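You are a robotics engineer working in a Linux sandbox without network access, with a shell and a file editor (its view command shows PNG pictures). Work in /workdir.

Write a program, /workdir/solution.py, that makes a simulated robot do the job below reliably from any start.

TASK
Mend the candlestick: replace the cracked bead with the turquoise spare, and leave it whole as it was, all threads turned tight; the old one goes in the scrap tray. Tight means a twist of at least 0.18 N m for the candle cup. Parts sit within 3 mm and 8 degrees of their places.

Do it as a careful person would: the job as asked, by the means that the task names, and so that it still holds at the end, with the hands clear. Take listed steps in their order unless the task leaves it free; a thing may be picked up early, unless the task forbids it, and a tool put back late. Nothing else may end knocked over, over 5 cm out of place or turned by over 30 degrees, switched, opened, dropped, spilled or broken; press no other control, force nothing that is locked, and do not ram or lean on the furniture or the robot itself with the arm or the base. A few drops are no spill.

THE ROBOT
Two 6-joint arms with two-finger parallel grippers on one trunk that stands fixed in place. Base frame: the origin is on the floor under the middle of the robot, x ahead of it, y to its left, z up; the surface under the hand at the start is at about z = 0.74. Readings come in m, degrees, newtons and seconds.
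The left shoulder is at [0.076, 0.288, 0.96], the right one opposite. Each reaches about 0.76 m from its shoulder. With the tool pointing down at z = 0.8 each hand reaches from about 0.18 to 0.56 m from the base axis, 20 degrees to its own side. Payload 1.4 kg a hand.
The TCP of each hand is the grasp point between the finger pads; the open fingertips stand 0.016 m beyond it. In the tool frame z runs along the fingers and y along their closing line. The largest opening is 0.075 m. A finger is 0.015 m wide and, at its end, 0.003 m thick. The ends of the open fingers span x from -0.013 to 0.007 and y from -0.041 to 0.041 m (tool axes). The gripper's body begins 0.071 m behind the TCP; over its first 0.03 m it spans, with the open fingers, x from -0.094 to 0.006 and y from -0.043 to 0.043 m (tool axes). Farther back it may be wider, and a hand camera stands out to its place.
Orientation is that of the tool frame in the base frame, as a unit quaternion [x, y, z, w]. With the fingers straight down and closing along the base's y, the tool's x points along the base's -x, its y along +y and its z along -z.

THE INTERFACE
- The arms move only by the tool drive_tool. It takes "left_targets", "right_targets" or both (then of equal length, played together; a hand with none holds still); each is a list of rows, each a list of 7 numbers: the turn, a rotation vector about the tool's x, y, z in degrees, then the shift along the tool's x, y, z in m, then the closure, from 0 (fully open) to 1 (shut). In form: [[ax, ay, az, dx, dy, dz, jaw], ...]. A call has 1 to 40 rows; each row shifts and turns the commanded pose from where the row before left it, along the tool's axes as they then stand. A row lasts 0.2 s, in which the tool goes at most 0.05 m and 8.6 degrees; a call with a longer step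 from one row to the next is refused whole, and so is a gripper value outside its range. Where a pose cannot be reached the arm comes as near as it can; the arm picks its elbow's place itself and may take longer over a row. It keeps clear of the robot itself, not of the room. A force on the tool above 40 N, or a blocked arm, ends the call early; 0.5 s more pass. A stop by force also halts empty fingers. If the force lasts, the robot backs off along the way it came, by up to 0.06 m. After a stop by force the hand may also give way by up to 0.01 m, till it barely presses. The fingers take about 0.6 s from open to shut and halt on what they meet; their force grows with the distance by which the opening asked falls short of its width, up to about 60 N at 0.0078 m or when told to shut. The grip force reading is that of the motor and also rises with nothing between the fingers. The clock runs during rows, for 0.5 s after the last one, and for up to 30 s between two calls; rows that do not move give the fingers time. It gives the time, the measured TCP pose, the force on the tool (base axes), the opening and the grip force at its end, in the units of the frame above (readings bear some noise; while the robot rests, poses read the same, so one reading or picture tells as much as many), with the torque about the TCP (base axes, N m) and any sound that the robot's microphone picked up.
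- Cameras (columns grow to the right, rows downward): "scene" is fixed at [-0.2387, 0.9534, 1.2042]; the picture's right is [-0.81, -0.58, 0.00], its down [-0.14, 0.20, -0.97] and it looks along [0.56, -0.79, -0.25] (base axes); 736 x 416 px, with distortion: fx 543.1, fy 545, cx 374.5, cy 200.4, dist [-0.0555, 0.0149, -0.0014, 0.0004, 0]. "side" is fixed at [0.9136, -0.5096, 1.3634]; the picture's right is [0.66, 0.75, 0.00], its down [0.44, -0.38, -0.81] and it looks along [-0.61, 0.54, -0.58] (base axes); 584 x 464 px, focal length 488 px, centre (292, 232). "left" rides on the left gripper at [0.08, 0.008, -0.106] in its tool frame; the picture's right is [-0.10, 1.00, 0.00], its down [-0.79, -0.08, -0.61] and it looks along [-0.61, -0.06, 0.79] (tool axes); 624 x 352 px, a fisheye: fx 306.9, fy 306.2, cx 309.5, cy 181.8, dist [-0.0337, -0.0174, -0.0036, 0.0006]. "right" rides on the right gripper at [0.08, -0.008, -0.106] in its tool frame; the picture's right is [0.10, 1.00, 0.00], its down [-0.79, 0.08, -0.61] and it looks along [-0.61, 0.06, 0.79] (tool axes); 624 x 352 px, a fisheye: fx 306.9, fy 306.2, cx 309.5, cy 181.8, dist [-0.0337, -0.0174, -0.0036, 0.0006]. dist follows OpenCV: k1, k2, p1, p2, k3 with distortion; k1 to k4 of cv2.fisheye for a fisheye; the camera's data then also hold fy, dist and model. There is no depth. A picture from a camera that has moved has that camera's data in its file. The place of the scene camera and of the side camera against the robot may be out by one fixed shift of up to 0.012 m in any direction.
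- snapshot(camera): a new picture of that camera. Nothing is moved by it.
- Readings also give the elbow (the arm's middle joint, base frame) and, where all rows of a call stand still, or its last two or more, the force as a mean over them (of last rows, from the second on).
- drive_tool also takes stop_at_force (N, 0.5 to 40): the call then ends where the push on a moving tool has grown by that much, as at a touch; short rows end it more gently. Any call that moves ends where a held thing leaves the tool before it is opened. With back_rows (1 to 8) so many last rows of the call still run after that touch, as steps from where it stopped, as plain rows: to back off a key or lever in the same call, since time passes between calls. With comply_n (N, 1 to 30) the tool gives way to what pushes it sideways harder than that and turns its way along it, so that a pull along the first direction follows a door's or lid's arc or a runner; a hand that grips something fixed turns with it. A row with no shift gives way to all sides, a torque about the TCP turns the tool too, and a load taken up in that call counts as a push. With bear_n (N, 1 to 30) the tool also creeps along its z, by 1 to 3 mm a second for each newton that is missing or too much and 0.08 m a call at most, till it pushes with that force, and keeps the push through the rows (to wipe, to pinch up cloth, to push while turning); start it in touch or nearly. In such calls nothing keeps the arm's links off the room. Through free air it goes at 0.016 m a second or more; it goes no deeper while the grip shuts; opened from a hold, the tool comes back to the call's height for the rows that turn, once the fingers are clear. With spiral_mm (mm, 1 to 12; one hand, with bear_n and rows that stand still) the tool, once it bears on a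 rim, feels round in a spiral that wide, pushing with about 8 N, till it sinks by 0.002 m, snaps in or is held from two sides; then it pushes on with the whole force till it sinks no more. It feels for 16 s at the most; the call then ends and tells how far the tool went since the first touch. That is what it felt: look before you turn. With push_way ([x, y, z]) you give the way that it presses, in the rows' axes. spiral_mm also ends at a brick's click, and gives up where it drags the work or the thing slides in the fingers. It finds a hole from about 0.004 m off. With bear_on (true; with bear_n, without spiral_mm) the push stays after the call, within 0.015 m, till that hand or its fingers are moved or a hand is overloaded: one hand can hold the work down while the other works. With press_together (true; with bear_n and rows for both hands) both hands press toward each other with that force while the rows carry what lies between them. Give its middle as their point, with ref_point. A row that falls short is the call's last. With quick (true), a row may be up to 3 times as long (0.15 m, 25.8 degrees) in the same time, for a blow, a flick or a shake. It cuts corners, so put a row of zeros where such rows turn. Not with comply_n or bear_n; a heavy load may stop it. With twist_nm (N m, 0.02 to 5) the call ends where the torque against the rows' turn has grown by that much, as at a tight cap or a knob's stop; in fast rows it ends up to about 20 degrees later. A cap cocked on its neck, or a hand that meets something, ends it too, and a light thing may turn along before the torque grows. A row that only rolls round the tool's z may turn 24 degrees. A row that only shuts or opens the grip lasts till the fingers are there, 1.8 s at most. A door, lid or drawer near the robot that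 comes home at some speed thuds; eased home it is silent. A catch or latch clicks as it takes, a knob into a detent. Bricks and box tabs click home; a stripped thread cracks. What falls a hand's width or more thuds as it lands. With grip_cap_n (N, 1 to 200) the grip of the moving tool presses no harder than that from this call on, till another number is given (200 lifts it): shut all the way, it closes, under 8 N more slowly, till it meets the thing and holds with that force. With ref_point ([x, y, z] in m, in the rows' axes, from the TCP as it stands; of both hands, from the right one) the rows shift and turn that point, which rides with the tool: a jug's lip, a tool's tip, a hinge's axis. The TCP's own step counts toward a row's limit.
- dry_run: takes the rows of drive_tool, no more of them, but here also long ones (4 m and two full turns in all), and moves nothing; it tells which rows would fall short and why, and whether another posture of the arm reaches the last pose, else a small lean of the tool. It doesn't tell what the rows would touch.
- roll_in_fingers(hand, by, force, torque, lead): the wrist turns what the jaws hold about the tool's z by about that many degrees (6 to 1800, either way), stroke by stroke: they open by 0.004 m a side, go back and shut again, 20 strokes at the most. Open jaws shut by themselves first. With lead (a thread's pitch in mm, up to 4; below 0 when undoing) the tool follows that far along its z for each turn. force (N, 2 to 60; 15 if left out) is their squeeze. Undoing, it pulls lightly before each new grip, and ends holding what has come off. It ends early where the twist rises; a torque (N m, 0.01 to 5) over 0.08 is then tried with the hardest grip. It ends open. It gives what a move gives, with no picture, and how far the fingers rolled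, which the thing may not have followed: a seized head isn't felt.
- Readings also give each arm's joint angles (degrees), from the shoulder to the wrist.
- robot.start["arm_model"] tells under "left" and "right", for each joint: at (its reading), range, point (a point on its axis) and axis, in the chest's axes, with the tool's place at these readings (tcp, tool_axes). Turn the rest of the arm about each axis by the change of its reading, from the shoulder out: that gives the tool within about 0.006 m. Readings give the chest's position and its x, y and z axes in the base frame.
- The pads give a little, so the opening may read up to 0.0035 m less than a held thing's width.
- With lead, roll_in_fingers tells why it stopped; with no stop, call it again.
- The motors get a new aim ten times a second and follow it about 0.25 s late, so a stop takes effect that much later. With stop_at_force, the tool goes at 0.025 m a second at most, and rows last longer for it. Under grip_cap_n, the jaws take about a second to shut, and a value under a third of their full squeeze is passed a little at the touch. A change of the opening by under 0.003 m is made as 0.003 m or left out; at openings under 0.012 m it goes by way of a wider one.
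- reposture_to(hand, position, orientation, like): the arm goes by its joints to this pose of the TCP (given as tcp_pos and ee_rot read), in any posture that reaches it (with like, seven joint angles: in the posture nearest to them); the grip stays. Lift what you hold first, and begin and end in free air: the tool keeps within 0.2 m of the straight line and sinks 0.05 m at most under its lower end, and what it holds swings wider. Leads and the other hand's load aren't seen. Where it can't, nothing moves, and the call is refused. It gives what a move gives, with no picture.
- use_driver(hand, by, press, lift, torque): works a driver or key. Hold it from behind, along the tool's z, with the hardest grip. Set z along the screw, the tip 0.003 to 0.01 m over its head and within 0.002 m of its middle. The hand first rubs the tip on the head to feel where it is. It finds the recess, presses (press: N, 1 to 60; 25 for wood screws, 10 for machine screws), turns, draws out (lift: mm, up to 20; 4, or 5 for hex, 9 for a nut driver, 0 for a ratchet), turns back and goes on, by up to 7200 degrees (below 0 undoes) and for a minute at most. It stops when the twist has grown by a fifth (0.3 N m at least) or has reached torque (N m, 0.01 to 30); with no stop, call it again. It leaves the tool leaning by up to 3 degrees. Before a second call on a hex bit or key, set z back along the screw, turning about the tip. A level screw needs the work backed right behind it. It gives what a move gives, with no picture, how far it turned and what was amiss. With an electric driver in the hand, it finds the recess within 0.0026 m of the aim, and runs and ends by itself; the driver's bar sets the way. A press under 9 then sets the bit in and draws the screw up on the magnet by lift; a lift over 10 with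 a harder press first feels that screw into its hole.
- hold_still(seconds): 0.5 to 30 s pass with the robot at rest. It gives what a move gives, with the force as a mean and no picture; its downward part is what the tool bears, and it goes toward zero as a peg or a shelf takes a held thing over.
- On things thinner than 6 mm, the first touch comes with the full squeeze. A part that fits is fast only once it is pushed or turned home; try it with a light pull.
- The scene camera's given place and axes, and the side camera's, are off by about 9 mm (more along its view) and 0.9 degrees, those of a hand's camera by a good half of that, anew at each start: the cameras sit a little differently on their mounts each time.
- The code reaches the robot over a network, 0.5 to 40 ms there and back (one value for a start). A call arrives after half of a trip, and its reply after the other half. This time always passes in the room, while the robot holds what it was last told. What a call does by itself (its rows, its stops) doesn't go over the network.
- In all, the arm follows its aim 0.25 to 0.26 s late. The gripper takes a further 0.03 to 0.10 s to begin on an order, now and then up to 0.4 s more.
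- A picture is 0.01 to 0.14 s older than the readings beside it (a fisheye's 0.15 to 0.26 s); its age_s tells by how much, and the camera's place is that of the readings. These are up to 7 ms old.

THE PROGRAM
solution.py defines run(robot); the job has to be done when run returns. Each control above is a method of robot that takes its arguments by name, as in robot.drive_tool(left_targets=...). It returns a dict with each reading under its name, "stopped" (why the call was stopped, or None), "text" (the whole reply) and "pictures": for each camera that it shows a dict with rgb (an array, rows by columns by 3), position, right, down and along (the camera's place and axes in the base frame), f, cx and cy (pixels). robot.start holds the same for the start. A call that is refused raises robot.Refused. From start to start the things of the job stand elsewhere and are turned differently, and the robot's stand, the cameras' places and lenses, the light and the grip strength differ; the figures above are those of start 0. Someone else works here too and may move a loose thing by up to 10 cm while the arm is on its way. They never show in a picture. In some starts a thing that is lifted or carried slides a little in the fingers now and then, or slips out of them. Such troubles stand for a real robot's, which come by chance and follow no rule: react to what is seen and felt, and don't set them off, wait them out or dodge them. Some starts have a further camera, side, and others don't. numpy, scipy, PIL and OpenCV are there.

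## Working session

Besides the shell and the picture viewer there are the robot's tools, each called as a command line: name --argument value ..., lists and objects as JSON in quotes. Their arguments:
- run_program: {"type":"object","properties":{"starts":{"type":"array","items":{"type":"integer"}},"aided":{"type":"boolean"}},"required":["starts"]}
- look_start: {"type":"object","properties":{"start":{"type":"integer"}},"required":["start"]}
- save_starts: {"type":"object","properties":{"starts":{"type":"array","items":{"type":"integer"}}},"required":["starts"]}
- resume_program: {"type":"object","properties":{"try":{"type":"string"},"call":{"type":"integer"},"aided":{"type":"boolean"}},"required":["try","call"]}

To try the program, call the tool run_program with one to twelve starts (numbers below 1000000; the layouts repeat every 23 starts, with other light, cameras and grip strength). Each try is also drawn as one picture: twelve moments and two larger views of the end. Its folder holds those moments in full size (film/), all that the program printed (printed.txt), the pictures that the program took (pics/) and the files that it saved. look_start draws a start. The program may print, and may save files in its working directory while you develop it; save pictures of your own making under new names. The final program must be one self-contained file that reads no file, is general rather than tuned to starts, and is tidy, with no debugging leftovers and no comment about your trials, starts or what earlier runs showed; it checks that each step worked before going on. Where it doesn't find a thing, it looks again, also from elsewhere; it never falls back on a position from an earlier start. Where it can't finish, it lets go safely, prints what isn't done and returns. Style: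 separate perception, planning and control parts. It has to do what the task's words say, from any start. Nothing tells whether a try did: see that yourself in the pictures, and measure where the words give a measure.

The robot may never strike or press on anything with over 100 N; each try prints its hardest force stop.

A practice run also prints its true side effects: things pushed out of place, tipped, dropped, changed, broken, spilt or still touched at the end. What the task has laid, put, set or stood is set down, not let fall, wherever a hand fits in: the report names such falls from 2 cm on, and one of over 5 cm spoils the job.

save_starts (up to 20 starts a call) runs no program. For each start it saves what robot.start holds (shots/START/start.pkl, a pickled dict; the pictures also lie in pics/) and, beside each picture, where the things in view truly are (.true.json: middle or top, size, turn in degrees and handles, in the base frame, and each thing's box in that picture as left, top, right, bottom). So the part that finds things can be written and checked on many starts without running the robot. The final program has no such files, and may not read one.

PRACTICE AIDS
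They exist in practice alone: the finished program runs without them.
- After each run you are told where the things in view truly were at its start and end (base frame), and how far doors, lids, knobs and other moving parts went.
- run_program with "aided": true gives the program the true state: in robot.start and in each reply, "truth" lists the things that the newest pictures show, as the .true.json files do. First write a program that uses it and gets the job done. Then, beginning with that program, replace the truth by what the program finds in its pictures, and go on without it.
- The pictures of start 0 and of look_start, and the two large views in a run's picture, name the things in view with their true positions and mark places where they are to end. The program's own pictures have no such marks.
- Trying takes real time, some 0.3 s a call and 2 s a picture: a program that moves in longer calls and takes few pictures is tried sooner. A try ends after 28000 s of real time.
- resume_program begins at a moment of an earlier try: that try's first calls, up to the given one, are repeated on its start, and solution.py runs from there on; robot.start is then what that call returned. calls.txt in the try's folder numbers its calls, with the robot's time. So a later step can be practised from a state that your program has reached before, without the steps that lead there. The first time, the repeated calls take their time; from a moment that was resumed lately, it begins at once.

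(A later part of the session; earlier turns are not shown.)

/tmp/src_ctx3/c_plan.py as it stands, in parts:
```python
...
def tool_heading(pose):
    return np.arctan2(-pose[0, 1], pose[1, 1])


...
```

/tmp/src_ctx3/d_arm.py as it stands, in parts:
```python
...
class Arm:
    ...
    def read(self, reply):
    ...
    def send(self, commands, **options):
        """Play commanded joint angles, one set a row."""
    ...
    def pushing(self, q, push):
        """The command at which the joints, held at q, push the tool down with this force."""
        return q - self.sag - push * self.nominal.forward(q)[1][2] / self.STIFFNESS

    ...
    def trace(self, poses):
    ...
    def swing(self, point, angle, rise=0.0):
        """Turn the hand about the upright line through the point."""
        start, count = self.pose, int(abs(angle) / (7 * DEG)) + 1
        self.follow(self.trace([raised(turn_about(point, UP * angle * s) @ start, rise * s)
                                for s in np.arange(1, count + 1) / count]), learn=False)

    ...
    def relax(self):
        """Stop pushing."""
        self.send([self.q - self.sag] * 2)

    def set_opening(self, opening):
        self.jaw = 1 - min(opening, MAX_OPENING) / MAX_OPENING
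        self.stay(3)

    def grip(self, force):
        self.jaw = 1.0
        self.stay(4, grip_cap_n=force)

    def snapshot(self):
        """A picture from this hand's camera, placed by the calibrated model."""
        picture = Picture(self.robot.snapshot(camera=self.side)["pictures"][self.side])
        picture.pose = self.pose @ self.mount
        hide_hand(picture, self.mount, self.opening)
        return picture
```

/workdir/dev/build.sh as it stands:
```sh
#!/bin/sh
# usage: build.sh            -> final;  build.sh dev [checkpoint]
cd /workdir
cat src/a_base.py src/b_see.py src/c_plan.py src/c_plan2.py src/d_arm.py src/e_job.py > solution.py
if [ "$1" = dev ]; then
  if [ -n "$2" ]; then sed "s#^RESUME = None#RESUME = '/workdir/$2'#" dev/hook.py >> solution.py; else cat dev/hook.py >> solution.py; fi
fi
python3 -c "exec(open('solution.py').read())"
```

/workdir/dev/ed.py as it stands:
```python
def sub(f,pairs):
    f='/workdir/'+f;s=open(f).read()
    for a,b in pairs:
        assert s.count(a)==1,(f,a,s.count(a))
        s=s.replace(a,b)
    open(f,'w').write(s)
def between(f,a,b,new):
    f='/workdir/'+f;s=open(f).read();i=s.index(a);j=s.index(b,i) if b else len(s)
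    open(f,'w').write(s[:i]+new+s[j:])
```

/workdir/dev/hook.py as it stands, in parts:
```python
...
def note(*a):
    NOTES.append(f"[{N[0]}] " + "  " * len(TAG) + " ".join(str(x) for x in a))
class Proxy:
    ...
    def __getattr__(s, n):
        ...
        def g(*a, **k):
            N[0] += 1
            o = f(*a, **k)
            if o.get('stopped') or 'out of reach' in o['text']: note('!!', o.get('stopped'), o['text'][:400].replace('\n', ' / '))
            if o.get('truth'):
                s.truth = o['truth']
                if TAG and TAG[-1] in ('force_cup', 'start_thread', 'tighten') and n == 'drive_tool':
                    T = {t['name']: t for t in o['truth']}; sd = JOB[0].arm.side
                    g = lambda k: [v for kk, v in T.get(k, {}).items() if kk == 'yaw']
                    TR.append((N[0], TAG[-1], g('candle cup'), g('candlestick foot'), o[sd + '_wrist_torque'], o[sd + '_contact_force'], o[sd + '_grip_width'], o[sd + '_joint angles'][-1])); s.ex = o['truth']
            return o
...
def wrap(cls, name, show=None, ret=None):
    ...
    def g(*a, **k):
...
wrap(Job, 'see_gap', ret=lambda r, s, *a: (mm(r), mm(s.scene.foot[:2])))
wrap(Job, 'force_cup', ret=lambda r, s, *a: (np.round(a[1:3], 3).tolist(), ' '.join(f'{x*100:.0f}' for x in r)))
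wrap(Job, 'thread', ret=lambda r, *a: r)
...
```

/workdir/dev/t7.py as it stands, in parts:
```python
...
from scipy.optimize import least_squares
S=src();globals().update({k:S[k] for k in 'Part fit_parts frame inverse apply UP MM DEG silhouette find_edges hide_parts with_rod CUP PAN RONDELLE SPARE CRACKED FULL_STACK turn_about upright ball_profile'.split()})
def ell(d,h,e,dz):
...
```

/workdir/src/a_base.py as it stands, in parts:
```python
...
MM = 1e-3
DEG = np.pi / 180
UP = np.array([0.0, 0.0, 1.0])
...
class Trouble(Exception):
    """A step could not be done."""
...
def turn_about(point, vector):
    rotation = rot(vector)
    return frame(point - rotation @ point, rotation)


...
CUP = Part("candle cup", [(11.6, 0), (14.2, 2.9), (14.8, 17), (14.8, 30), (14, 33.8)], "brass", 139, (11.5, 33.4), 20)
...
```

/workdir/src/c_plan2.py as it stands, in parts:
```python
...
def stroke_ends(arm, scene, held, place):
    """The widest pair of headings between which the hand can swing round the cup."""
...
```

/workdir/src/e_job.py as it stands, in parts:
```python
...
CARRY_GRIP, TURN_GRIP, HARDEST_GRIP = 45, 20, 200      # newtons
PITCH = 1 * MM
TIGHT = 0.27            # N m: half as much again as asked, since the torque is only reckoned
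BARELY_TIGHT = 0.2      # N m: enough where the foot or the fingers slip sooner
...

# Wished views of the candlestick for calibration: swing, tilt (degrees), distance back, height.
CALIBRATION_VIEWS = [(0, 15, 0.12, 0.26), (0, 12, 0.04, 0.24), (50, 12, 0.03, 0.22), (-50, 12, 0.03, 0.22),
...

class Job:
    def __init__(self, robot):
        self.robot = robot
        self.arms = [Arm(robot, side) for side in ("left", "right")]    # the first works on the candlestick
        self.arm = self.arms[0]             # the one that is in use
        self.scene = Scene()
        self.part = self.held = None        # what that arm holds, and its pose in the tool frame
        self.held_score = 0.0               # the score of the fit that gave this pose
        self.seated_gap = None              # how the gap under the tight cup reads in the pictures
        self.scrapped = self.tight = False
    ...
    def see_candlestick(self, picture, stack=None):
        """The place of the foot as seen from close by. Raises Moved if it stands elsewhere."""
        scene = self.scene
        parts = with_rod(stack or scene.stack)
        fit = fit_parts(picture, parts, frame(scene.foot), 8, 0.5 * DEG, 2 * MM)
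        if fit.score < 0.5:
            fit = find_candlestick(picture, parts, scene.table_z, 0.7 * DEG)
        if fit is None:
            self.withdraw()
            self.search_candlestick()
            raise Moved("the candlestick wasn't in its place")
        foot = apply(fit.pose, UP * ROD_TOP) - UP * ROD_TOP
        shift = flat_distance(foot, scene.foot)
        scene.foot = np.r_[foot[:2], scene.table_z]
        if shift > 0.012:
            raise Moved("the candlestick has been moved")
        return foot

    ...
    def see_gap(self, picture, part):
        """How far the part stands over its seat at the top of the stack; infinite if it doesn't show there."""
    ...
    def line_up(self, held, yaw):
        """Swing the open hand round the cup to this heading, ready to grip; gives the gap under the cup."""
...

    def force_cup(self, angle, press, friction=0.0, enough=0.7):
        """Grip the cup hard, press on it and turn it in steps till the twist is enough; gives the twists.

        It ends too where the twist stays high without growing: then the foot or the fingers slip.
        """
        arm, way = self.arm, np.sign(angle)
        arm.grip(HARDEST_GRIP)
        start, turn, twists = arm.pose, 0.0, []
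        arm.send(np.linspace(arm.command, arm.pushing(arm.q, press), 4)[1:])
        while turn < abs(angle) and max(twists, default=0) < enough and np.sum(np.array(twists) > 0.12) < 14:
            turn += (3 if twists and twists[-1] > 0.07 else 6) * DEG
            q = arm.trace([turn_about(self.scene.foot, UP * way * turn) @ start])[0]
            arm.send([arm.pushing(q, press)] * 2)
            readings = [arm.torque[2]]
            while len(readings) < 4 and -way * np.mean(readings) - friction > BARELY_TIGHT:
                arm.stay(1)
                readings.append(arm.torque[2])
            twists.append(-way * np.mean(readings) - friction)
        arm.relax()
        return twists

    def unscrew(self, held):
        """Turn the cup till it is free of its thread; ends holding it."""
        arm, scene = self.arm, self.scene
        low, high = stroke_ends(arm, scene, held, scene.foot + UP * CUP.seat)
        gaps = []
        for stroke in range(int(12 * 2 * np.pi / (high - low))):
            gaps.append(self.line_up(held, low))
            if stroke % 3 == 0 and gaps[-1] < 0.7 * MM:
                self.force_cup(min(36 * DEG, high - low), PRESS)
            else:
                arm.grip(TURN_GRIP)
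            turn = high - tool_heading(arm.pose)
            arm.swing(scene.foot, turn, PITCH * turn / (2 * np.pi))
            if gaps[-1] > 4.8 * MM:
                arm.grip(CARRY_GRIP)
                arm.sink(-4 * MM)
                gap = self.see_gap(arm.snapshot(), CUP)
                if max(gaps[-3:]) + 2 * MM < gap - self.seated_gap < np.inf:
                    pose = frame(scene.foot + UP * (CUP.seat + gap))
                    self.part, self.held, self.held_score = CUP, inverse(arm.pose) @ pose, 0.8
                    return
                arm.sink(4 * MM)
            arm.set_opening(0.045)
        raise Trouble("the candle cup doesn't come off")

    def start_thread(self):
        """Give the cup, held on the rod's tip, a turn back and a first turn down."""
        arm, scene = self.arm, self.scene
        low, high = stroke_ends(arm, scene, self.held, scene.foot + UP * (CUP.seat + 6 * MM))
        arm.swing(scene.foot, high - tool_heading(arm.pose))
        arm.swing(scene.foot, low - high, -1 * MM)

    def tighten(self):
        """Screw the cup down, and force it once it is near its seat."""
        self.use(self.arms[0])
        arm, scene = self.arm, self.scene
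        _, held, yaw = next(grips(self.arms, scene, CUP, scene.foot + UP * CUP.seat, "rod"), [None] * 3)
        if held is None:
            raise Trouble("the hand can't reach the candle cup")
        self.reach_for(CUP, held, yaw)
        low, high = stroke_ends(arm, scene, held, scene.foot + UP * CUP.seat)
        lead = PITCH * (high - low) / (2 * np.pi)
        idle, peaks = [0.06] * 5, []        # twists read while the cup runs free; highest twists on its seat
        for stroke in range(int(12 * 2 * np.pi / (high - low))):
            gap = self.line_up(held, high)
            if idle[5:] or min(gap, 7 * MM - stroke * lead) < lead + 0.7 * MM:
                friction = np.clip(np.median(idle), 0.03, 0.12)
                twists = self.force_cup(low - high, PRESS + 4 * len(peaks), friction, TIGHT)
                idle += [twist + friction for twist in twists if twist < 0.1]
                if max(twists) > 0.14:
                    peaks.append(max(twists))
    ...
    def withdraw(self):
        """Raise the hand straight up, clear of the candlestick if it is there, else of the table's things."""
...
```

```bash
cd /workdir; grep "force_cup\|see_gap" runs/028_start100/notes.txt | tail -12 | cut -c1-190; head -n -1 runs/028_start100/tr.txt | tr -d "'[](),"  | awk '$2=="tighten" && NR<45 && NR%4==0 {printf "%s:%s/%s ", $1,$3,$4} $2=="force_cup" {printf "\n%s c%s f%s Tz%s Fz%s w%s j%s", $1,$3,$4,$7,$10,$11*1000,$12}' | awk 'NR==1{print; next} NR<70{printf "%s%s", $0, (NR%2?"\n":"   |   ")}'; grep -il "crack\|sound" runs/028_start100/*.txt
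```

```text
[578]   force_cup -> ([22.0, 0.065], '22 14 10 5 36 38 44 40 42 40 44 42 43 42 44 42')
[581]     see_gap -> ((1.2), ([ 366. , -181.6]))
[611]   force_cup -> ([26.0, 0.075], '13 16 8 20 26 32 27 38 32 16 10 10 8 10 6 12 10 13 10 14 10 3 12 12')
[614]     see_gap -> ((1.2), ([ 365.7, -181.1]))
[636]   force_cup -> ([30.0, 0.11], '4 40 37 30 24 10 14 16 11 14 16 13 16 14 14 12 17')
[639]     see_gap -> ((1.2), ([ 365.8, -181. ]))
[659]   force_cup -> ([34.0, 0.11], '5 18 22 13 17 20 18 14 24 22 25 18 19 19 28')
[662]     see_gap -> ((1.2), ([ 366. , -182.3]))
[681]   force_cup -> ([38.0, 0.11], '23 18 13 21 28 29 29 30 33 33 40 28 30 32')
[684]     see_gap -> ((1.0), ([ 365.3, -180.7]))
[705]   force_cup -> ([42.0, 0.11], '21 31 28 29 34 30 30 36 35 40 42 24 28 50')
[708]   see_gap -> ((1.2), ([ 366.1, -181.4]))
409:-11.0/150.0 416:50.0/149.0 423:-100.0/149.0 436:111.0/149.0 444:171.0/148.0 451:21.0/148.0 462:-130.0/148.0 471:-69.0/148.0 479:140.0/148.0 491:-9.0/147.0 
497 c-159.0 f147.0 Tz-0.01 Fz0.2 w27.2 j-74.2   |   498 c-159.0 f147.0 Tz-0.03 Fz13.3 w27.2 j-74.4
499 c-164.0 f147.0 Tz0.06 Fz12.1 w27.2 j-68.9   |   500 c-170.0 f147.0 Tz0.04 Fz13.8 w27.2 j-63.1
501 c-176.0 f147.0 Tz0.04 Fz13.4 w27.2 j-56.9   |   502 c180.0 f146.0 Tz0.07 Fz13.0 w27.2 j-50.9
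503 c174.0 f146.0 Tz0.09 Fz12.4 w27.2 j-44.7   |   504 c168.0 f146.0 Tz0.06 Fz12.7 w27.2 j-39.0
505 c161.0 f146.0 Tz0.09 Fz11.3 w27.2 j-33.1   |   506 c156.0 f146.0 Tz0.08 Fz12.7 w27.2 j-27.6
507 c150.0 f146.0 Tz0.11 Fz13.3 w27.2 j-21.8   |   508 c143.0 f146.0 Tz0.11 Fz12.6 w27.2 j-16.0
509 c138.0 f146.0 Tz0.14 Fz14.2 w27.2 j-10.3   |   510 c135.0 f146.0 Tz0.17 Fz12.9 w27.2 j-7.7
511 c132.0 f146.0 Tz0.15 Fz11.7 w27.2 j-4.8   |   512 c129.0 f146.0 Tz0.21 Fz12.2 w27.2 j-2.2
513 c126.0 f145.0 Tz0.23 Fz12.7 w27.2 j0.8   |   514 c123.0 f145.0 Tz0.21 Fz13.5 w27.2 j3.6
515 c120.0 f145.0 Tz0.25 Fz12.4 w27.2 j6.3   |   516 c118.0 f145.0 Tz0.26 Fz12.5 w27.2 j8.8
517 c115.0 f145.0 Tz0.31 Fz13.3 w27.2 j11.5   |   518 c112.0 f145.0 Tz0.41 Fz12.5 w27.2 j14.2
519 c109.0 f145.0 Tz0.38 Fz12.9 w27.2 j17.1   |   520 c106.0 f145.0 Tz0.4 Fz13.1 w27.2 j19.7
521 c103.0 f143.0 Tz0.41 Fz11.9 w27.2 j22.9   |   522 c100.0 f141.0 Tz0.42 Fz12.3 w27.2 j25.8
523 c98.0 f138.0 Tz0.38 Fz12.4 w27.2 j28.6   |   524 c95.0 f135.0 Tz0.37 Fz12.0 w27.2 j31.7
525 c92.0 f133.0 Tz0.41 Fz12.8 w27.2 j34.6   |   526 c92.0 f133.0 Tz0.09 Fz-0.3 w27.2 j34.5
532 c92.0 f133.0 Tz-0.02 Fz-0.1 w27.5 j-74.4   |   533 c92.0 f133.0 Tz0.06 Fz17.2 w27.5 j-74.4
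534 c90.0 f131.0 Tz0.33 Fz15.1 w27.5 j-70.6   |   535 c90.0 f131.0 Tz0.32 Fz15.6 w27.5 j-67.4
536 c90.0 f131.0 Tz0.25 Fz16.5 w27.5 j-64.0   |   537 c90.0 f131.0 Tz0.13 Fz14.7 w27.2 j-60.6
538 c90.0 f131.0 Tz0.26 Fz14.7 w27.2 j-55.2   |   539 c89.0 f130.0 Tz0.42 Fz16.0 w27.2 j-53.0
540 c86.0 f128.0 Tz0.43 Fz15.3 w27.2 j-50.0   |   541 c83.0 f125.0 Tz0.41 Fz14.4 w27.2 j-46.8
542 c81.0 f123.0 Tz0.37 Fz15.3 w27.2 j-43.8   |   543 c78.0 f120.0 Tz0.37 Fz14.8 w27.2 j-40.9
544 c76.0 f118.0 Tz0.44 Fz15.5 w27.2 j-38.2   |   545 c73.0 f115.0 Tz0.33 Fz16.3 w27.2 j-35.1
546 c70.0 f113.0 Tz0.44 Fz14.6 w27.2 j-32.5   |   547 c67.0 f110.0 Tz0.44 Fz16.1 w27.2 j-29.3
548 c65.0 f108.0 Tz0.41 Fz14.2 w27.2 j-26.7   |   549 c65.0 f108.0 Tz0.02 Fz0.1 w27.2 j-26.8
554 c65.0 f108.0 Tz-0.03 Fz-0.7 w27.5 j-73.9   |   555 c65.0 f108.0 Tz0.03 Fz19.1 w27.5 j-74.0
556 c65.0 f108.0 Tz0.28 Fz20.3 w27.5 j-69.7   |   557 c64.0 f108.0 Tz0.21 Fz19.9 w27.5 j-66.4
558 c64.0 f108.0 Tz0.16 Fz18.0 w27.2 j-63.0   |   559 c64.0 f108.0 Tz0.12 Fz19.1 w27.2 j-59.7
560 c64.0 f108.0 Tz0.42 Fz17.6 w26.9 j-55.5   |   561 c62.0 f106.0 Tz0.44 Fz17.3 w26.9 j-53.1
562 c60.0 f104.0 Tz0.54 Fz18.2 w27.2 j-50.1   |   563 c60.0 f104.0 Tz0.46 Fz18.8 w27.2 j-49.9
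564 c57.0 f102.0 Tz0.47 Fz18.3 w27.2 j-47.0   |   565 c55.0 f100.0 Tz0.53 Fz18.1 w27.2 j-44.1
566 c55.0 f100.0 Tz0.45 Fz18.5 w27.2 j-43.9   |   567 c52.0 f97.0 Tz0.47 Fz17.1 w27.2 j-41.2
568 c49.0 f95.0 Tz0.53 Fz18.5 w27.2 j-38.1   |   569 c49.0 f95.0 Tz0.48 Fz17.8 w27.2 j-37.9
570 c47.0 f92.0 Tz0.49 Fz18.2 w27.2 j-35.1   |   571 c44.0 f90.0 Tz0.52 Fz18.0 w27.2 j-32.2
572 c44.0 f90.0 Tz0.47 Fz18.0 w27.2 j-32.0   |   573 c41.0 f88.0 Tz0.56 Fz17.2 w27.2 j-29.4
runs/028_start100/tr.txt
```

```bash
cd /workdir; head -n -1 runs/028_start100/tr.txt | tr -d "'[](),"  | awk '$2=="force_cup" && $1>573 {r=$3-$4; while(r>0)r-=360; while(r<-360)r+=360; printf "%s:r%d,f%d,T%d,F%d,w%.1f%s", $1,r,$4,$7*100,$10,$11*1000,(++k%6?"  ":"\n")}'; echo; tail -1 runs/028_start100/tr.txt | grep -o "{'name': 'candle cup'[^}]*}"; cat runs/028_start100/printed.txt | tail -5
```

```text
574:r-47,f88,T49,F17,w27.2  575:r-47,f88,T41,F18,w27.2  576:r-47,f86,T51,F17,w27.2  577:r-48,f84,T49,F18,w27.2  578:r-48,f84,T-1,F0,w27.2  585:r-48,f84,T-3,F0,w27.5
586:r-48,f84,T0,F23,w27.5  587:r-48,f84,T21,F22,w27.5  588:r-48,f84,T23,F22,w27.5  589:r-48,f84,T16,F22,w27.2  590:r-47,f83,T27,F21,w27.2  591:r-47,f83,T34,F21,w27.2
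592:r-47,f83,T40,F22,w27.2  593:r-47,f83,T35,F20,w27.2  594:r-48,f83,T45,F20,w27.2  595:r-48,f83,T39,F19,w27.5  596:r-49,f83,T23,F19,w27.5  597:r-52,f83,T17,F20,w27.5
598:r-55,f83,T17,F19,w27.5  599:r-58,f83,T16,F20,w27.5  600:r-62,f83,T18,F19,w27.5  601:r-64,f83,T14,F20,w27.5  602:r-70,f83,T20,F20,w27.5  603:r-73,f83,T17,F19,w27.5
604:r-76,f83,T21,F19,w27.5  605:r-79,f83,T18,F18,w27.5  606:r-82,f83,T22,F18,w27.5  607:r-85,f83,T18,F20,w27.5  608:r-88,f83,T11,F19,w27.5  609:r-94,f83,T20,F19,w27.5
610:r-97,f83,T20,F20,w27.5  611:r-97,f83,T5,F0,w27.5  617:r-97,f83,T-5,F0,w27.2  618:r-97,f83,T-3,F26,w27.2  619:r-97,f83,T15,F24,w26.9  620:r-97,f83,T51,F24,w27.2
621:r-97,f83,T48,F24,w27.5  622:r-97,f83,T41,F25,w27.5  623:r-97,f83,T35,F23,w27.5  624:r-97,f83,T21,F22,w27.5  625:r-98,f83,T25,F21,w27.5  626:r-101,f83,T27,F22,w27.5
627:r-104,f83,T22,F22,w27.5  628:r-107,f83,T25,F21,w27.5  629:r-110,f83,T27,F21,w27.5  630:r-113,f83,T24,F22,w27.5  631:r-116,f83,T27,F21,w27.5  632:r-119,f83,T25,F23,w27.5
633:r-122,f83,T25,F23,w27.5  634:r-124,f83,T23,F21,w27.5  635:r-127,f83,T28,F22,w27.5  636:r-127,f83,T1,F0,w27.5  642:r-127,f83,T1,F0,w27.2  643:r-127,f83,T-1,F28,w27.2
644:r-127,f83,T16,F28,w27.2  645:r-127,f83,T28,F25,w27.2  646:r-130,f83,T33,F25,w27.2  647:r-132,f82,T24,F26,w27.2  648:r-134,f82,T28,F26,w27.2  649:r-137,f82,T31,F25,w27.2
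650:r-140,f82,T28,F26,w27.2  651:r-143,f82,T25,F27,w27.2  652:r-146,f82,T35,F26,w27.2  653:r-149,f82,T33,F25,w27.2  654:r-152,f82,T36,F26,w27.2  655:r-155,f82,T28,F26,w27.2
656:r-157,f82,T30,F26,w27.2  657:r-160,f82,T30,F25,w27.2  658:r-163,f82,T39,F26,w27.2  659:r-163,f82,T-1,F1,w27.2  665:r-163,f82,T-8,F0,w27.5  666:r-163,f82,T-6,F29,w27.8
667:r-165,f82,T34,F30,w27.5  668:r-165,f82,T28,F30,w27.2  669:r-166,f82,T24,F31,w27.2  670:r-168,f82,T32,F30,w27.2  671:r-170,f82,T39,F30,w27.2  672:r-173,f82,T40,F30,w27.2
673:r-176,f82,T40,F30,w26.9  674:r-179,f82,T41,F29,w26.9  675:r-182,f82,T44,F29,w26.9  676:r-185,f82,T44,F30,w26.9  677:r-187,f82,T51,F29,w26.9  678:r-190,f82,T39,F30,w26.9
679:r-193,f82,T41,F30,w26.9  680:r-196,f82,T43,F29,w26.9  681:r-196,f82,T1,F0,w26.9  686:r-196,f82,T-2,F0,w27.5  687:r-196,f82,T12,F32,w27.5  688:r-199,f82,T32,F34,w27.5
689:r-202,f82,T42,F31,w27.5  690:r-205,f82,T39,F34,w27.5  691:r-206,f81,T40,F34,w27.5  692:r-209,f81,T45,F31,w27.5  693:r-212,f81,T41,F33,w27.5  694:r-214,f81,T41,F32,w27.5
695:r-218,f81,T47,F32,w27.5  696:r-220,f81,T46,F33,w27.5  697:r-221,f81,T51,F32,w27.2  698:r-221,f81,T53,F33,w27.2  699:r-221,f81,T35,F34,w27.2  700:r-221,f81,T39,F32,w26.9
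701:r-221,f81,T66,F32,w26.9  702:r-221,f81,T61,F33,w26.9  703:r-221,f81,T60,F32,w26.9  704:r-221,f81,T59,F33,w26.9  705:r-221,f81,T4,F3,w26.9  
{'name': 'candle cup', 'centre': [0.36, -0.181, 0.896], 'size': [0.028, 0.028, 0.034], 'yaw': -140.0, 'tilt': 0, 'foot_top_z': [0.879, 0.913]}
DONE
calls 711 pics 25 cpu 7
```

```bash
cd /workdir
cd dev; python3 - <<'E'
from ed import *
f='src/e_job.py'
between(f,'TIGHT = 0.27','# Wished views','''TIGHT = 0.25            # N m: more than asked, since the twist is only reckoned, yet safe for the thread
BARELY_TIGHT = 0.2      # N m: enough where the foot or the fingers keep slipping sooner
PRESS = 12.0            # N: keeps the foot from spinning while the cup is forced

''')
sub(f,[('''class Job:
''','''class TwistGauge:
    """Smooths the wrist's readings into the twist on the cup. The first ones, of the free cup, give the friction."""

    def __init__(self):
        self.readings, self.twists = [], [0.0]

    def add(self, reading):
        self.readings.append(reading)
        friction = np.clip(np.median(self.readings[:25]), 0.02, 0.14) if len(self.readings) > 8 else 0.08
        self.twists.append(np.sum(self.readings[-3:]) / 3 - friction)

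    @property
    def peak(self):
        return max(self.twists)


class Job:
''')])
between(f,'    def force_cup(','    def unscrew(','''    def bear_down(self, press):
        """Grip the cup hard and press on it; gives the function that then turns it to an angle from here."""
        arm = self.arm
        arm.grip(HARDEST_GRIP)
        start = arm.pose
        arm.send(np.linspace(arm.command, arm.pushing(arm.q, press), 4)[1:])

        def turn_to(angle):
            q = arm.trace([turn_about(self.scene.foot, UP * angle) @ start])[0]
            arm.send([arm.pushing(q, press)] * 2)
        return turn_to

    def force_down(self, span, press, gauge):
        """One pressed stroke in small steps, till the cup is tight; tells whether the foot or the fingers slipped."""
        turn_to, turn, strained = self.bear_down(press), 0.0, 0
        while turn < span and gauge.peak < TIGHT and strained < 20:
            turn += (2 if gauge.peak > 0.06 else 5) * DEG
            turn_to(-turn)
            gauge.add(self.arm.torque[2])
            strained += gauge.twists[-1] > 0.12
        self.arm.relax()
        return strained >= 20

''')
sub(f,[('''                self.force_cup(min(36 * DEG, high - low), PRESS)
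''','''                turn_to = self.bear_down(PRESS)
                for turn in np.arange(5, 31, 5) * DEG:
                    turn_to(turn)
                arm.relax()
''')])
between(f,'    def start_thread(','    def tighten(','''    def start_thread(self):
        """Give the cup, held on the rod's tip, its first turn."""
        arm, scene = self.arm, self.scene
        low, _ = stroke_ends(arm, scene, self.held, scene.foot + UP * (CUP.seat + 6 * MM))
        arm.swing(scene.foot, min(low - tool_heading(arm.pose), 0.0), -0.5 * MM)

''')
between(f,'        idle, peaks = ','        self.withdraw()\n        if self.see_gap(arm.snapshot(), CUP) - self.seated_gap > 2.5','''        gauge, slips = TwistGauge(), 0
        for stroke in range(int(12 * 2 * np.pi / (high - low))):
            gap = self.line_up(held, high)
            if gauge.readings or min(gap, 7.5 * MM - stroke * lead) < lead + 0.7 * MM:
                slips += self.force_down(high - low, PRESS + 3 * min(slips, 2), gauge)
            else:
                arm.grip(TURN_GRIP)
                arm.swing(scene.foot, low - high, -lead - 0.7 * MM)
            arm.set_opening(0.045)
            if gauge.peak >= (TIGHT if slips < 3 else BARELY_TIGHT):
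                break
        else:
            raise Trouble("the candle cup doesn't get tight")
''')
sub('dev/hook.py',[("wrap(Job, 'force_cup', ret=lambda r, s, *a: (np.round(a[1:3], 3).tolist(), ' '.join(f'{x*100:.0f}' for x in r)))","""def _fd(r, s, span, press, g):
    k = getattr(g, 'k', 0); g.k = len(g.readings)
    return (r, press, 'fric', round(np.median(g.readings[:25]), 3), 'peak', round(g.peak, 3), ' '.join(f'{x*100:.0f}' for x in g.readings[k:]))
wrap(Job, 'force_down', ret=_fd)"""),
("if TAG and TAG[-1] in ('force_cup', 'start_thread', 'tighten')","if TAG and TAG[-1] in ('force_down', 'unscrew')"),
("            if o.get('truth'):\n","            for kk in o:\n                if 'sound' in kk and o[kk]: note('SOUND', kk, o[kk])\n            if 'sound' in o['text'].lower() or 'heard' in o['text'].lower(): note('TEXT', [l for l in o['text'].split('\\n') if 'sound' in l.lower() or 'heard' in l.lower()])\n            if o.get('truth'):\n")])
E
cd ..; sh dev/build.sh dev; sed -i 's/FULL_STACK/BROKEN/g' dev/t2.py
```

```text
(no output)
```

run_program --starts '[115,116,117,118]' --aided true

```text
start 115: the program ran to its end; ended at 1065 s after 582 calls; force stops 0; side effects: none; picture: runs/029_start115/film.png
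truly, at the start (base frame, m): candlestick foot middle [0.412, 0.052, 0.814], turned 65.0 degrees; brass spacer middle [0.412, 0.052, 0.78], turned 65.0 degrees; lapis globe middle [0.412, 0.052, 0.804], turned 65.0 degrees; turquoise spare middle [0.432, -0.257, 0.759], turned 104.0 degrees; howlite rondelle middle [0.412, 0.052, 0.86], turned 65.0 degrees; drip pan middle [0.412, 0.052, 0.873], turned 65.0 degrees; candle cup middle [0.412, 0.052, 0.896], turned 65.0 degrees; cracked bead middle [0.412, 0.052, 0.838], turned 65.0 degrees; scrap tray top [0.413, 0.226, 0.744], turned -82.0 degrees; malachite spare middle [0.448, -0.319, 0.756], turned 104.0 degrees; spares dish middle [0.447, -0.315, 0.746], turned -76.0 degrees; amethyst spare middle [0.463, -0.377, 0.756], turned 104.0 degrees; candlestick leaflet middle [0.677, -0.197, 0.873], turned -95.0 degrees; scrap tray middle [0.413, 0.226, 0.755], turned -82.0 degrees
truly, at the end (base frame, m): candlestick foot middle [0.413, 0.056, 0.814], turned 60.0 degrees; brass spacer middle [0.413, 0.056, 0.78], turned 60.0 degrees; lapis globe middle [0.413, 0.056, 0.804], turned 60.0 degrees; turquoise spare middle [0.412, 0.056, 0.838], turned 151.0 degrees; howlite rondelle middle [0.412, 0.056, 0.86], turned 59.0 degrees; drip pan middle [0.412, 0.056, 0.873], turned 59.0 degrees; candle cup middle [0.413, 0.056, 0.896], turned 78.0 degrees; cracked bead middle [0.405, 0.227, 0.759], turned 91.0 degrees; scrap tray top [0.413, 0.226, 0.744], turned -82.0 degrees; malachite spare middle [0.448, -0.319, 0.756], turned 104.0 degrees; amethyst spare middle [0.463, -0.377, 0.756], turned 104.0 degrees; spares dish middle [0.447, -0.315, 0.746], turned -76.0 degrees; scrap tray middle [0.413, 0.226, 0.755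], turned -82.0 degrees; polishing cloth middle [0.58, 0.5, 0.758], its own corners [[0.632, 0.576, 0.741], [0.581, 0.583, 0.748], [0.557, 0.406, 0.741], [0.663, 0.486, 0.753]], 29% lying open
DONE
calls 582 pics 136 cpu 31

start 116: the program ran to its end; ended at 652 s after 380 calls; force stops 0; side effects: none; picture: runs/029_start116/film.png
truly, at the start (base frame, m): candlestick foot middle [0.501, -0.128, 0.814], turned 61.0 degrees; brass spacer middle [0.501, -0.128, 0.78], turned 61.0 degrees; lapis globe middle [0.501, -0.128, 0.804], turned 61.0 degrees; turquoise spare middle [0.416, -0.306, 0.759], turned 85.0 degrees; howlite rondelle middle [0.501, -0.128, 0.86], turned 61.0 degrees; drip pan middle [0.501, -0.128, 0.873], turned 61.0 degrees; candle cup middle [0.501, -0.128, 0.896], turned 61.0 degrees; cracked bead middle [0.501, -0.128, 0.838], turned 61.0 degrees; scrap tray top [0.348, 0.113, 0.744], turned -113.0 degrees; scrap tray middle [0.348, 0.113, 0.755], turned -113.0 degrees; malachite spare middle [0.411, -0.369, 0.756], turned 85.0 degrees; polishing cloth middle [0.53, 0.45, 0.758], its own corners [[0.582, 0.526, 0.741], [0.531, 0.533, 0.748], [0.507, 0.356, 0.741], [0.613, 0.436, 0.753]], 29% lying open; spares dish middle [0.411, -0.365, 0.746], turned -95.0 degrees; amethyst spare middle [0.406, -0.429, 0.756], turned 85.0 degrees
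truly, at the end (base frame, m): candlestick foot middle [0.497, -0.133, 0.814], turned 74.0 degrees; brass spacer middle [0.497, -0.133, 0.78], turned 75.0 degrees; lapis globe middle [0.497, -0.133, 0.804], turned 75.0 degrees; turquoise spare middle [0.497, -0.133, 0.838], turned 107.0 degrees; howlite rondelle middle [0.497, -0.133, 0.86], turned 76.0 degrees; drip pan middle [0.497, -0.133, 0.873], turned 75.0 degrees; candle cup middle [0.497, -0.133, 0.902], turned -136.0 degrees; cracked bead middle [0.344, 0.117, 0.759], turned 108.0 degrees; scrap tray top [0.348, 0.113, 0.744], turned -113.0 degrees; candlestick leaflet middle [0.698, -0.124, 0.873], turned -87.0 degrees; malachite spare middle [0.411, -0.369, 0.756], turned 85.0 degrees; spares dish middle [0.411, -0.365, 0.746], turned -95.0 degrees; scrap tray middle [0.348, 0.113, 0.755], turned -113.0 degrees; amethyst spare middle [0.406, -0.429, 0.756], turned 85.0 degrees; polishing cloth middle [0.53, 0.45, 0.758], its own corners [[0.582, 0.526, 0.741], [0.531, 0.533, 0.748], [0.507, 0.356, 0.741], [0.613, 0.436, 0.753]], 29% lying open
Setback: the right arm can't reach [ 0.5 -0.1  0.9].
Setback: the right arm can't reach [ 0.5 -0.1  0.9].
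Setback: the right arm can't reach [ 0.5 -0.1  0.9].
NOT FINISHED the right arm can't reach [ 0.5 -0.1  0.9]
While letting go: the right arm can't reach [ 0.5 -0.1  0.9].
While letting go: there is no clear way for the right arm.
Not done: tighten the candle cup.
calls 380 pics 95 cpu 24

start 117: the program ran to its end; ended at 959 s after 581 calls; force stops 0; side effects: none; picture: runs/029_start117/film.png
truly, at the start (base frame, m): candlestick foot middle [0.311, -0.106, 0.814], turned 49.0 degrees; brass spacer middle [0.311, -0.106, 0.78], turned 49.0 degrees; lapis globe middle [0.311, -0.106, 0.804], turned 49.0 degrees; turquoise spare middle [0.392, -0.254, 0.759], turned 76.0 degrees; howlite rondelle middle [0.311, -0.106, 0.86], turned 49.0 degrees; drip pan middle [0.311, -0.106, 0.873], turned 49.0 degrees; candle cup middle [0.311, -0.106, 0.896], turned 49.0 degrees; cracked bead middle [0.311, -0.106, 0.838], turned 49.0 degrees; scrap tray top [0.338, 0.215, 0.744], turned -83.0 degrees; scrap tray middle [0.338, 0.215, 0.755], turned -83.0 degrees; malachite spare middle [0.377, -0.316, 0.756], turned 76.0 degrees; spares dish middle [0.378, -0.312, 0.746], turned -104.0 degrees; polishing cloth middle [0.48, 0.5, 0.758], its own corners [[0.532, 0.576, 0.741], [0.481, 0.583, 0.748], [0.457, 0.406, 0.741], [0.563, 0.486, 0.753]], 29% lying open; amethyst spare middle [0.362, -0.374, 0.756], turned 76.0 degrees; candlestick leaflet middle [0.614, -0.18, 0.873], turned -103.0 degrees
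truly, at the end (base frame, m): candlestick foot middle [0.305, -0.103, 0.814], turned 38.0 degrees; brass spacer middle [0.304, -0.103, 0.78], turned 37.0 degrees; lapis globe middle [0.304, -0.103, 0.804], turned 37.0 degrees; turquoise spare middle [0.304, -0.102, 0.838], turned 89.0 degrees; howlite rondelle middle [0.304, -0.103, 0.86], turned 37.0 degrees; drip pan middle [0.304, -0.103, 0.873], turned 35.0 degrees; candle cup middle [0.305, -0.103, 0.896], turned 172.0 degrees; cracked bead middle [0.337, 0.209, 0.759], turned 77.0 degrees; scrap tray top [0.339, 0.216, 0.744], turned -83.0 degrees; amethyst spare middle [0.362, -0.374, 0.756], turned 76.0 degrees; malachite spare middle [0.377, -0.316, 0.756], turned 76.0 degrees; spares dish middle [0.378, -0.312, 0.746], turned -104.0 degrees; scrap tray middle [0.339, 0.216, 0.755], turned -83.0 degrees; polishing cloth middle [0.48, 0.5, 0.758], its own corners [[0.532, 0.576, 0.741], [0.481, 0.583, 0.748], [0.457, 0.406, 0.741], [0.563, 0.486, 0.753]], 29% lying open; candlestick leaflet middle [0.614, -0.18, 0.873], turned -103.0 degrees
Setback: the tray is a little way off.
DONE
calls 581 pics 113 cpu 28

start 118: the program ran to its end; ended at 1522 s after 826 calls; force stops 0; side effects: none; picture: runs/029_start118/film.png
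truly, at the start (base frame, m): candlestick foot middle [0.427, -0.096, 0.814], turned 98.0 degrees; brass spacer middle [0.427, -0.096, 0.78], turned 98.0 degrees; lapis globe middle [0.427, -0.096, 0.804], turned 98.0 degrees; turquoise spare middle [0.432, -0.262, 0.759], turned 79.0 degrees; howlite rondelle middle [0.427, -0.096, 0.86], turned 98.0 degrees; drip pan middle [0.427, -0.096, 0.873], turned 98.0 degrees; candle cup middle [0.427, -0.096, 0.896], turned 98.0 degrees; cracked bead middle [0.427, -0.096, 0.838], turned 98.0 degrees; scrap tray top [0.403, 0.199, 0.744], turned -121.0 degrees; scrap tray middle [0.403, 0.199, 0.755], turned -121.0 degrees; malachite spare middle [0.42, -0.325, 0.756], turned 79.0 degrees; spares dish middle [0.42, -0.321, 0.746], turned -101.0 degrees; amethyst spare middle [0.408, -0.384, 0.756], turned 79.0 degrees; polishing cloth middle [0.53, 0.5, 0.758], its own corners [[0.582, 0.576, 0.741], [0.531, 0.583, 0.748], [0.507, 0.406, 0.741], [0.613, 0.486, 0.753]], 29% lying open
truly, at the end (base frame, m): candlestick foot middle [0.421, -0.097, 0.814], turned 89.0 degrees; brass spacer middle [0.42, -0.097, 0.78], turned 88.0 degrees; lapis globe middle [0.42, -0.097, 0.804], turned 88.0 degrees; turquoise spare middle [0.42, -0.097, 0.838], turned 88.0 degrees; howlite rondelle middle [0.42, -0.097, 0.86], turned 89.0 degrees; drip pan middle [0.42, -0.097, 0.873], turned 88.0 degrees; candle cup middle [0.421, -0.097, 0.896], turned 134.0 degrees; cracked bead middle [0.402, 0.202, 0.759], turned 126.0 degrees; scrap tray top [0.403, 0.199, 0.744], turned -121.0 degrees; amethyst spare middle [0.408, -0.384, 0.756], turned 79.0 degrees; malachite spare middle [0.42, -0.325, 0.756], turned 79.0 degrees; spares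 dish middle [0.42, -0.321, 0.746], turned -101.0 degrees; scrap tray middle [0.403, 0.199, 0.755], turned -121.0 degrees; polishing cloth middle [0.53, 0.5, 0.758], its own corners [[0.582, 0.576, 0.741], [0.531, 0.583, 0.748], [0.507, 0.406, 0.741], [0.613, 0.486, 0.753]], 29% lying open
Setback: the candle cup doesn't come off.
Setback: the tray is a little way off.
DONE
calls 826 pics 171 cpu 39
```

```bash
cd /workdir; cat > dev/tw.py <<'E'
import sys,glob,ast
for d in sorted(glob.glob(f'/workdir/runs/{sys.argv[1]}*')):
    print('==',d[14:])
    for l in open(d+'/notes.txt'):
        if 'force_down' in l or 'SOUND' in l or 'TEXT' in l: print(l.strip()[:260])
    try: T=[ast.literal_eval(l) for l in open(d+'/tr.txt').read().split('\n')[:-1]]
    except FileNotFoundError: continue
    T=[t for t in T if t[1]=='force_down']
    print(' '.join(f"{(t[2][0]-t[3][0]+180)%360-180:.0f}/{t[3][0]:.0f}/{t[4][2]*100:.0f}" for t in T[-36:] if t[2] and t[3]))
E
python3 dev/tw.py 029
```

```text
== 029_start115
[562]   force_down -> (np.False_, 12.0, 'fric', (0.09), 'peak', (0.14), '6 10 8 9 11 10 10 6 9 5 7 11 4 6 10 6 5 8 6 10 10 9 6 9 9 7 16 20 22 19 23 27')
[576]   force_down -> (np.False_, (12.0), 'fric', (0.09), 'peak', (0.253), '23 31 22 30 36 37')
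138/64/10 133/64/6 128/64/9 123/64/5 118/64/7 113/64/11 108/64/4 103/64/6 98/64/10 93/64/6 88/64/5 83/64/8 78/64/6 73/64/10 68/64/10 63/64/9 58/64/6 53/64/9 48/64/9 43/64/7 38/64/16 33/64/20 28/64/22 26/64/19 25/64/23 23/64/27 23/64/4 23/64/4 23/64/3 23/64/23 21/64/31 20/63/22 19/62/30 18/61/36 18/60/37 18/60/1
== 029_start116

== 029_start117
[474]   force_down -> (np.False_, 12.0, 'fric', (0.08), 'peak', (0.067), '5 2 7 5 6 7 6 11 8 9 8 7 7 8 5 7 8 12 14 13 14 10 12 6 11 8 9 13 6 8 10 12 12 9 11 9 6 8 10 4 8 3 3 7')
[556]   force_down -> (np.False_, (12.0), 'fric', (0.08), 'peak', (0.147), '5 6 5 7 8 8 9 4 4 5 10 10 7 3 5 6 9 8 15 6 9 8 8 5 10 9 9 9 6 9 12 7 7 10 10 10 9 4 9 7 10 8 12 8 13 8 9 8 10 8 12 12 13 9 11 10 12 8 10 10 11 4 8 10 1 15 15 11 14 21 18 21 24 23 18')
[575]   force_down -> (np.False_, (12.0), 'fric', (0.08), 'peak', (0.267), '16 20 26 23 27 30 27 30 33 29 42')
-174/44/11 -176/44/10 -178/44/12 179/44/8 178/44/10 176/44/10 174/44/11 171/44/4 170/44/8 168/44/10 166/44/1 164/44/15 162/44/15 160/44/11 158/44/14 156/44/21 154/44/18 152/44/21 150/44/24 148/44/23 147/44/18 147/44/-1 147/44/0 147/44/-4 146/44/16 146/43/20 143/43/26 143/42/23 141/42/27 140/41/30 138/41/27 138/39/30 137/39/33 136/38/29 134/38/42 134/38/6
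== 029_start118
[760]   force_down -> (np.False_, 12.0, 'fric', (0.08), 'peak', (0.033), '6 5 8 6 9 5 3 4 9 5 8 11 8 8 11 11 12 7 9 10 9 11 11 5 11 12 9 9 12 8 5')
[803]   force_down -> (np.False_, (12.0), 'fric', (0.08), 'peak', (0.167), '2 9 3 5 6 7 8 7 5 9 5 6 5 5 8 11 14 9 8 13 12 13 11 12 15 10 20 24 20 24 24 19 24 21 29')
[820]   force_down -> (np.False_, (12.0), 'fric', (0.08), 'peak', (0.25), '12 17 33 24 30 24 30 30 34 35')
133/96/5 128/96/8 123/96/11 118/96/14 113/96/9 108/96/8 103/96/13 98/96/12 93/96/13 88/96/11 83/96/12 78/96/15 73/96/10 69/96/20 67/96/24 66/95/20 64/95/24 62/95/24 60/95/19 58/95/24 57/95/21 56/94/29 56/94/-1 56/94/0 56/94/-4 56/94/12 55/93/17 54/93/33 52/93/24 50/93/30 49/92/24 47/92/30 46/91/30 45/91/34 45/89/35 45/89/1
```

```bash
cd /workdir; grep -v fit_held runs/029_start116/notes.txt | grep -n -A14 "transfer candle cup rod" | cut -c1-150 | head -30; grep -A26 Traceback runs/029_start116/notes.txt | grep "File" | head -12; echo; grep "see_gap\|stroke_ends\|RAISED\|=====" runs/029_start118/notes.txt | head -50 | awk '{printf "%s %s | ", $1, ($2=="see_gap"?$4:$0)}' | cut -c1-1500
```

```text
111:[350] ===== transfer candle cup rod cpu 22
112-[350]   plan_transfer -> ('right', 'tilt', 14, 'yaw', 19, 'rod', ([ 511. , -137.5,  888.2]))
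113-[350]   plan_transfer -> ('right', 'tilt', 14, 'yaw', 19, 'rod', ([ 511. , -137.5,  888.2]))
114-[350]   pick_up 
115-[357]     take -> ((27.4), ([-0.2, -0.2,  0. ]))
116-[359]   put_on 
117-[361]       miss -> (([  2.4,   0.8, -16. ]), ([ 4.6,  0.4, 22.3]), ([ 0.1, -0. ]))
118-[363]       miss -> (([ 2.6, -0.6, -2.7]), ([ 4.6,  0.5, 22.2]), ([0.3, 0. ]))
119-[365]       miss -> (([ 3.7, -0.1,  0.1]), ([ 4.6,  0.4, 22.2]), ([0.6, 0.1]))
120-[367]       miss -> (([ 0.1,  0.3, -1.1]), ([ 4.6,  0.4, 22.2]), ([-0.2,  0.2]))
121-[369]       miss -> (([-0.3, -0.5,  2.8]), ([ 4.6,  0.4, 22.5]), ([0.7, 0.5]))
122-[369]     thread -> True
123-[369]     start_thread 
124-[369]       stroke_ends -> [-55.  55.]
125-[370]     let_go (([ -0.9,   0.2, 145.5]), ([-3.7, -2.5, -1.6]))
  File "solution.py", line 1854, in run
  File "solution.py", line 1162, in mend
  File "solution.py", line 1822, in g
  File "solution.py", line 1697, in recover
  File "solution.py", line 1692, in get_clear
  File "solution.py", line 1682, in withdraw
  File "solution.py", line 1044, in move
  File "solution.py", line 1029, in line

[38] [38] ===== transfer candle cup table cpu 6 | [44] [44]       stroke_ends -> [-75.  75.] | [46] ((1.1), | [60] ((1.4), | [66] ((1.8), | [74] ((2.3), | [79] ((2.7), | [85] ((3.1), | [90] ((3.7), | [96] ((4.0), | [102] ((4.4), | [109] ((4.9), | [115] ((5.3), | [122] ((5.7), | [129] ((6.0), | [136] ((5.9), | [140] ((6.4), | [147] ((6.7), | [151] ((6.9), | [159] ((7.8), | [163] ((7.3), | [170] ((7.1), | [174] ((7.2), | [181] ((8.1), | [185] ((7.3), | [192] ((6.4), | [196] ((7.3), | [203] ((6.5), | [207] ((7.1), | [213] ((6.5), | [217] ((7.5), | [225] ((7.1), | [229] ((7.2), | [236] ((7.2), | [240] ((7.6), | [248] ((7.7), | [252] ((7.2), | [260] ((6.9), | [264] ((7.4), | [271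] ((6.5), | [275] ((7.2), | [281] ((7.6), | [285] ((7.4), | [290] ((7.7), | [294] ((7.4), | [299] ((7.8), | [301] [301]     unscrew RAISED Trouble the candle cup doesn't come off | [301] [301] ===== recover candle cup cpu 16 | [307] ((6.6), | [307] [307] ===== transfer candle cup table cpu 16 | 
```

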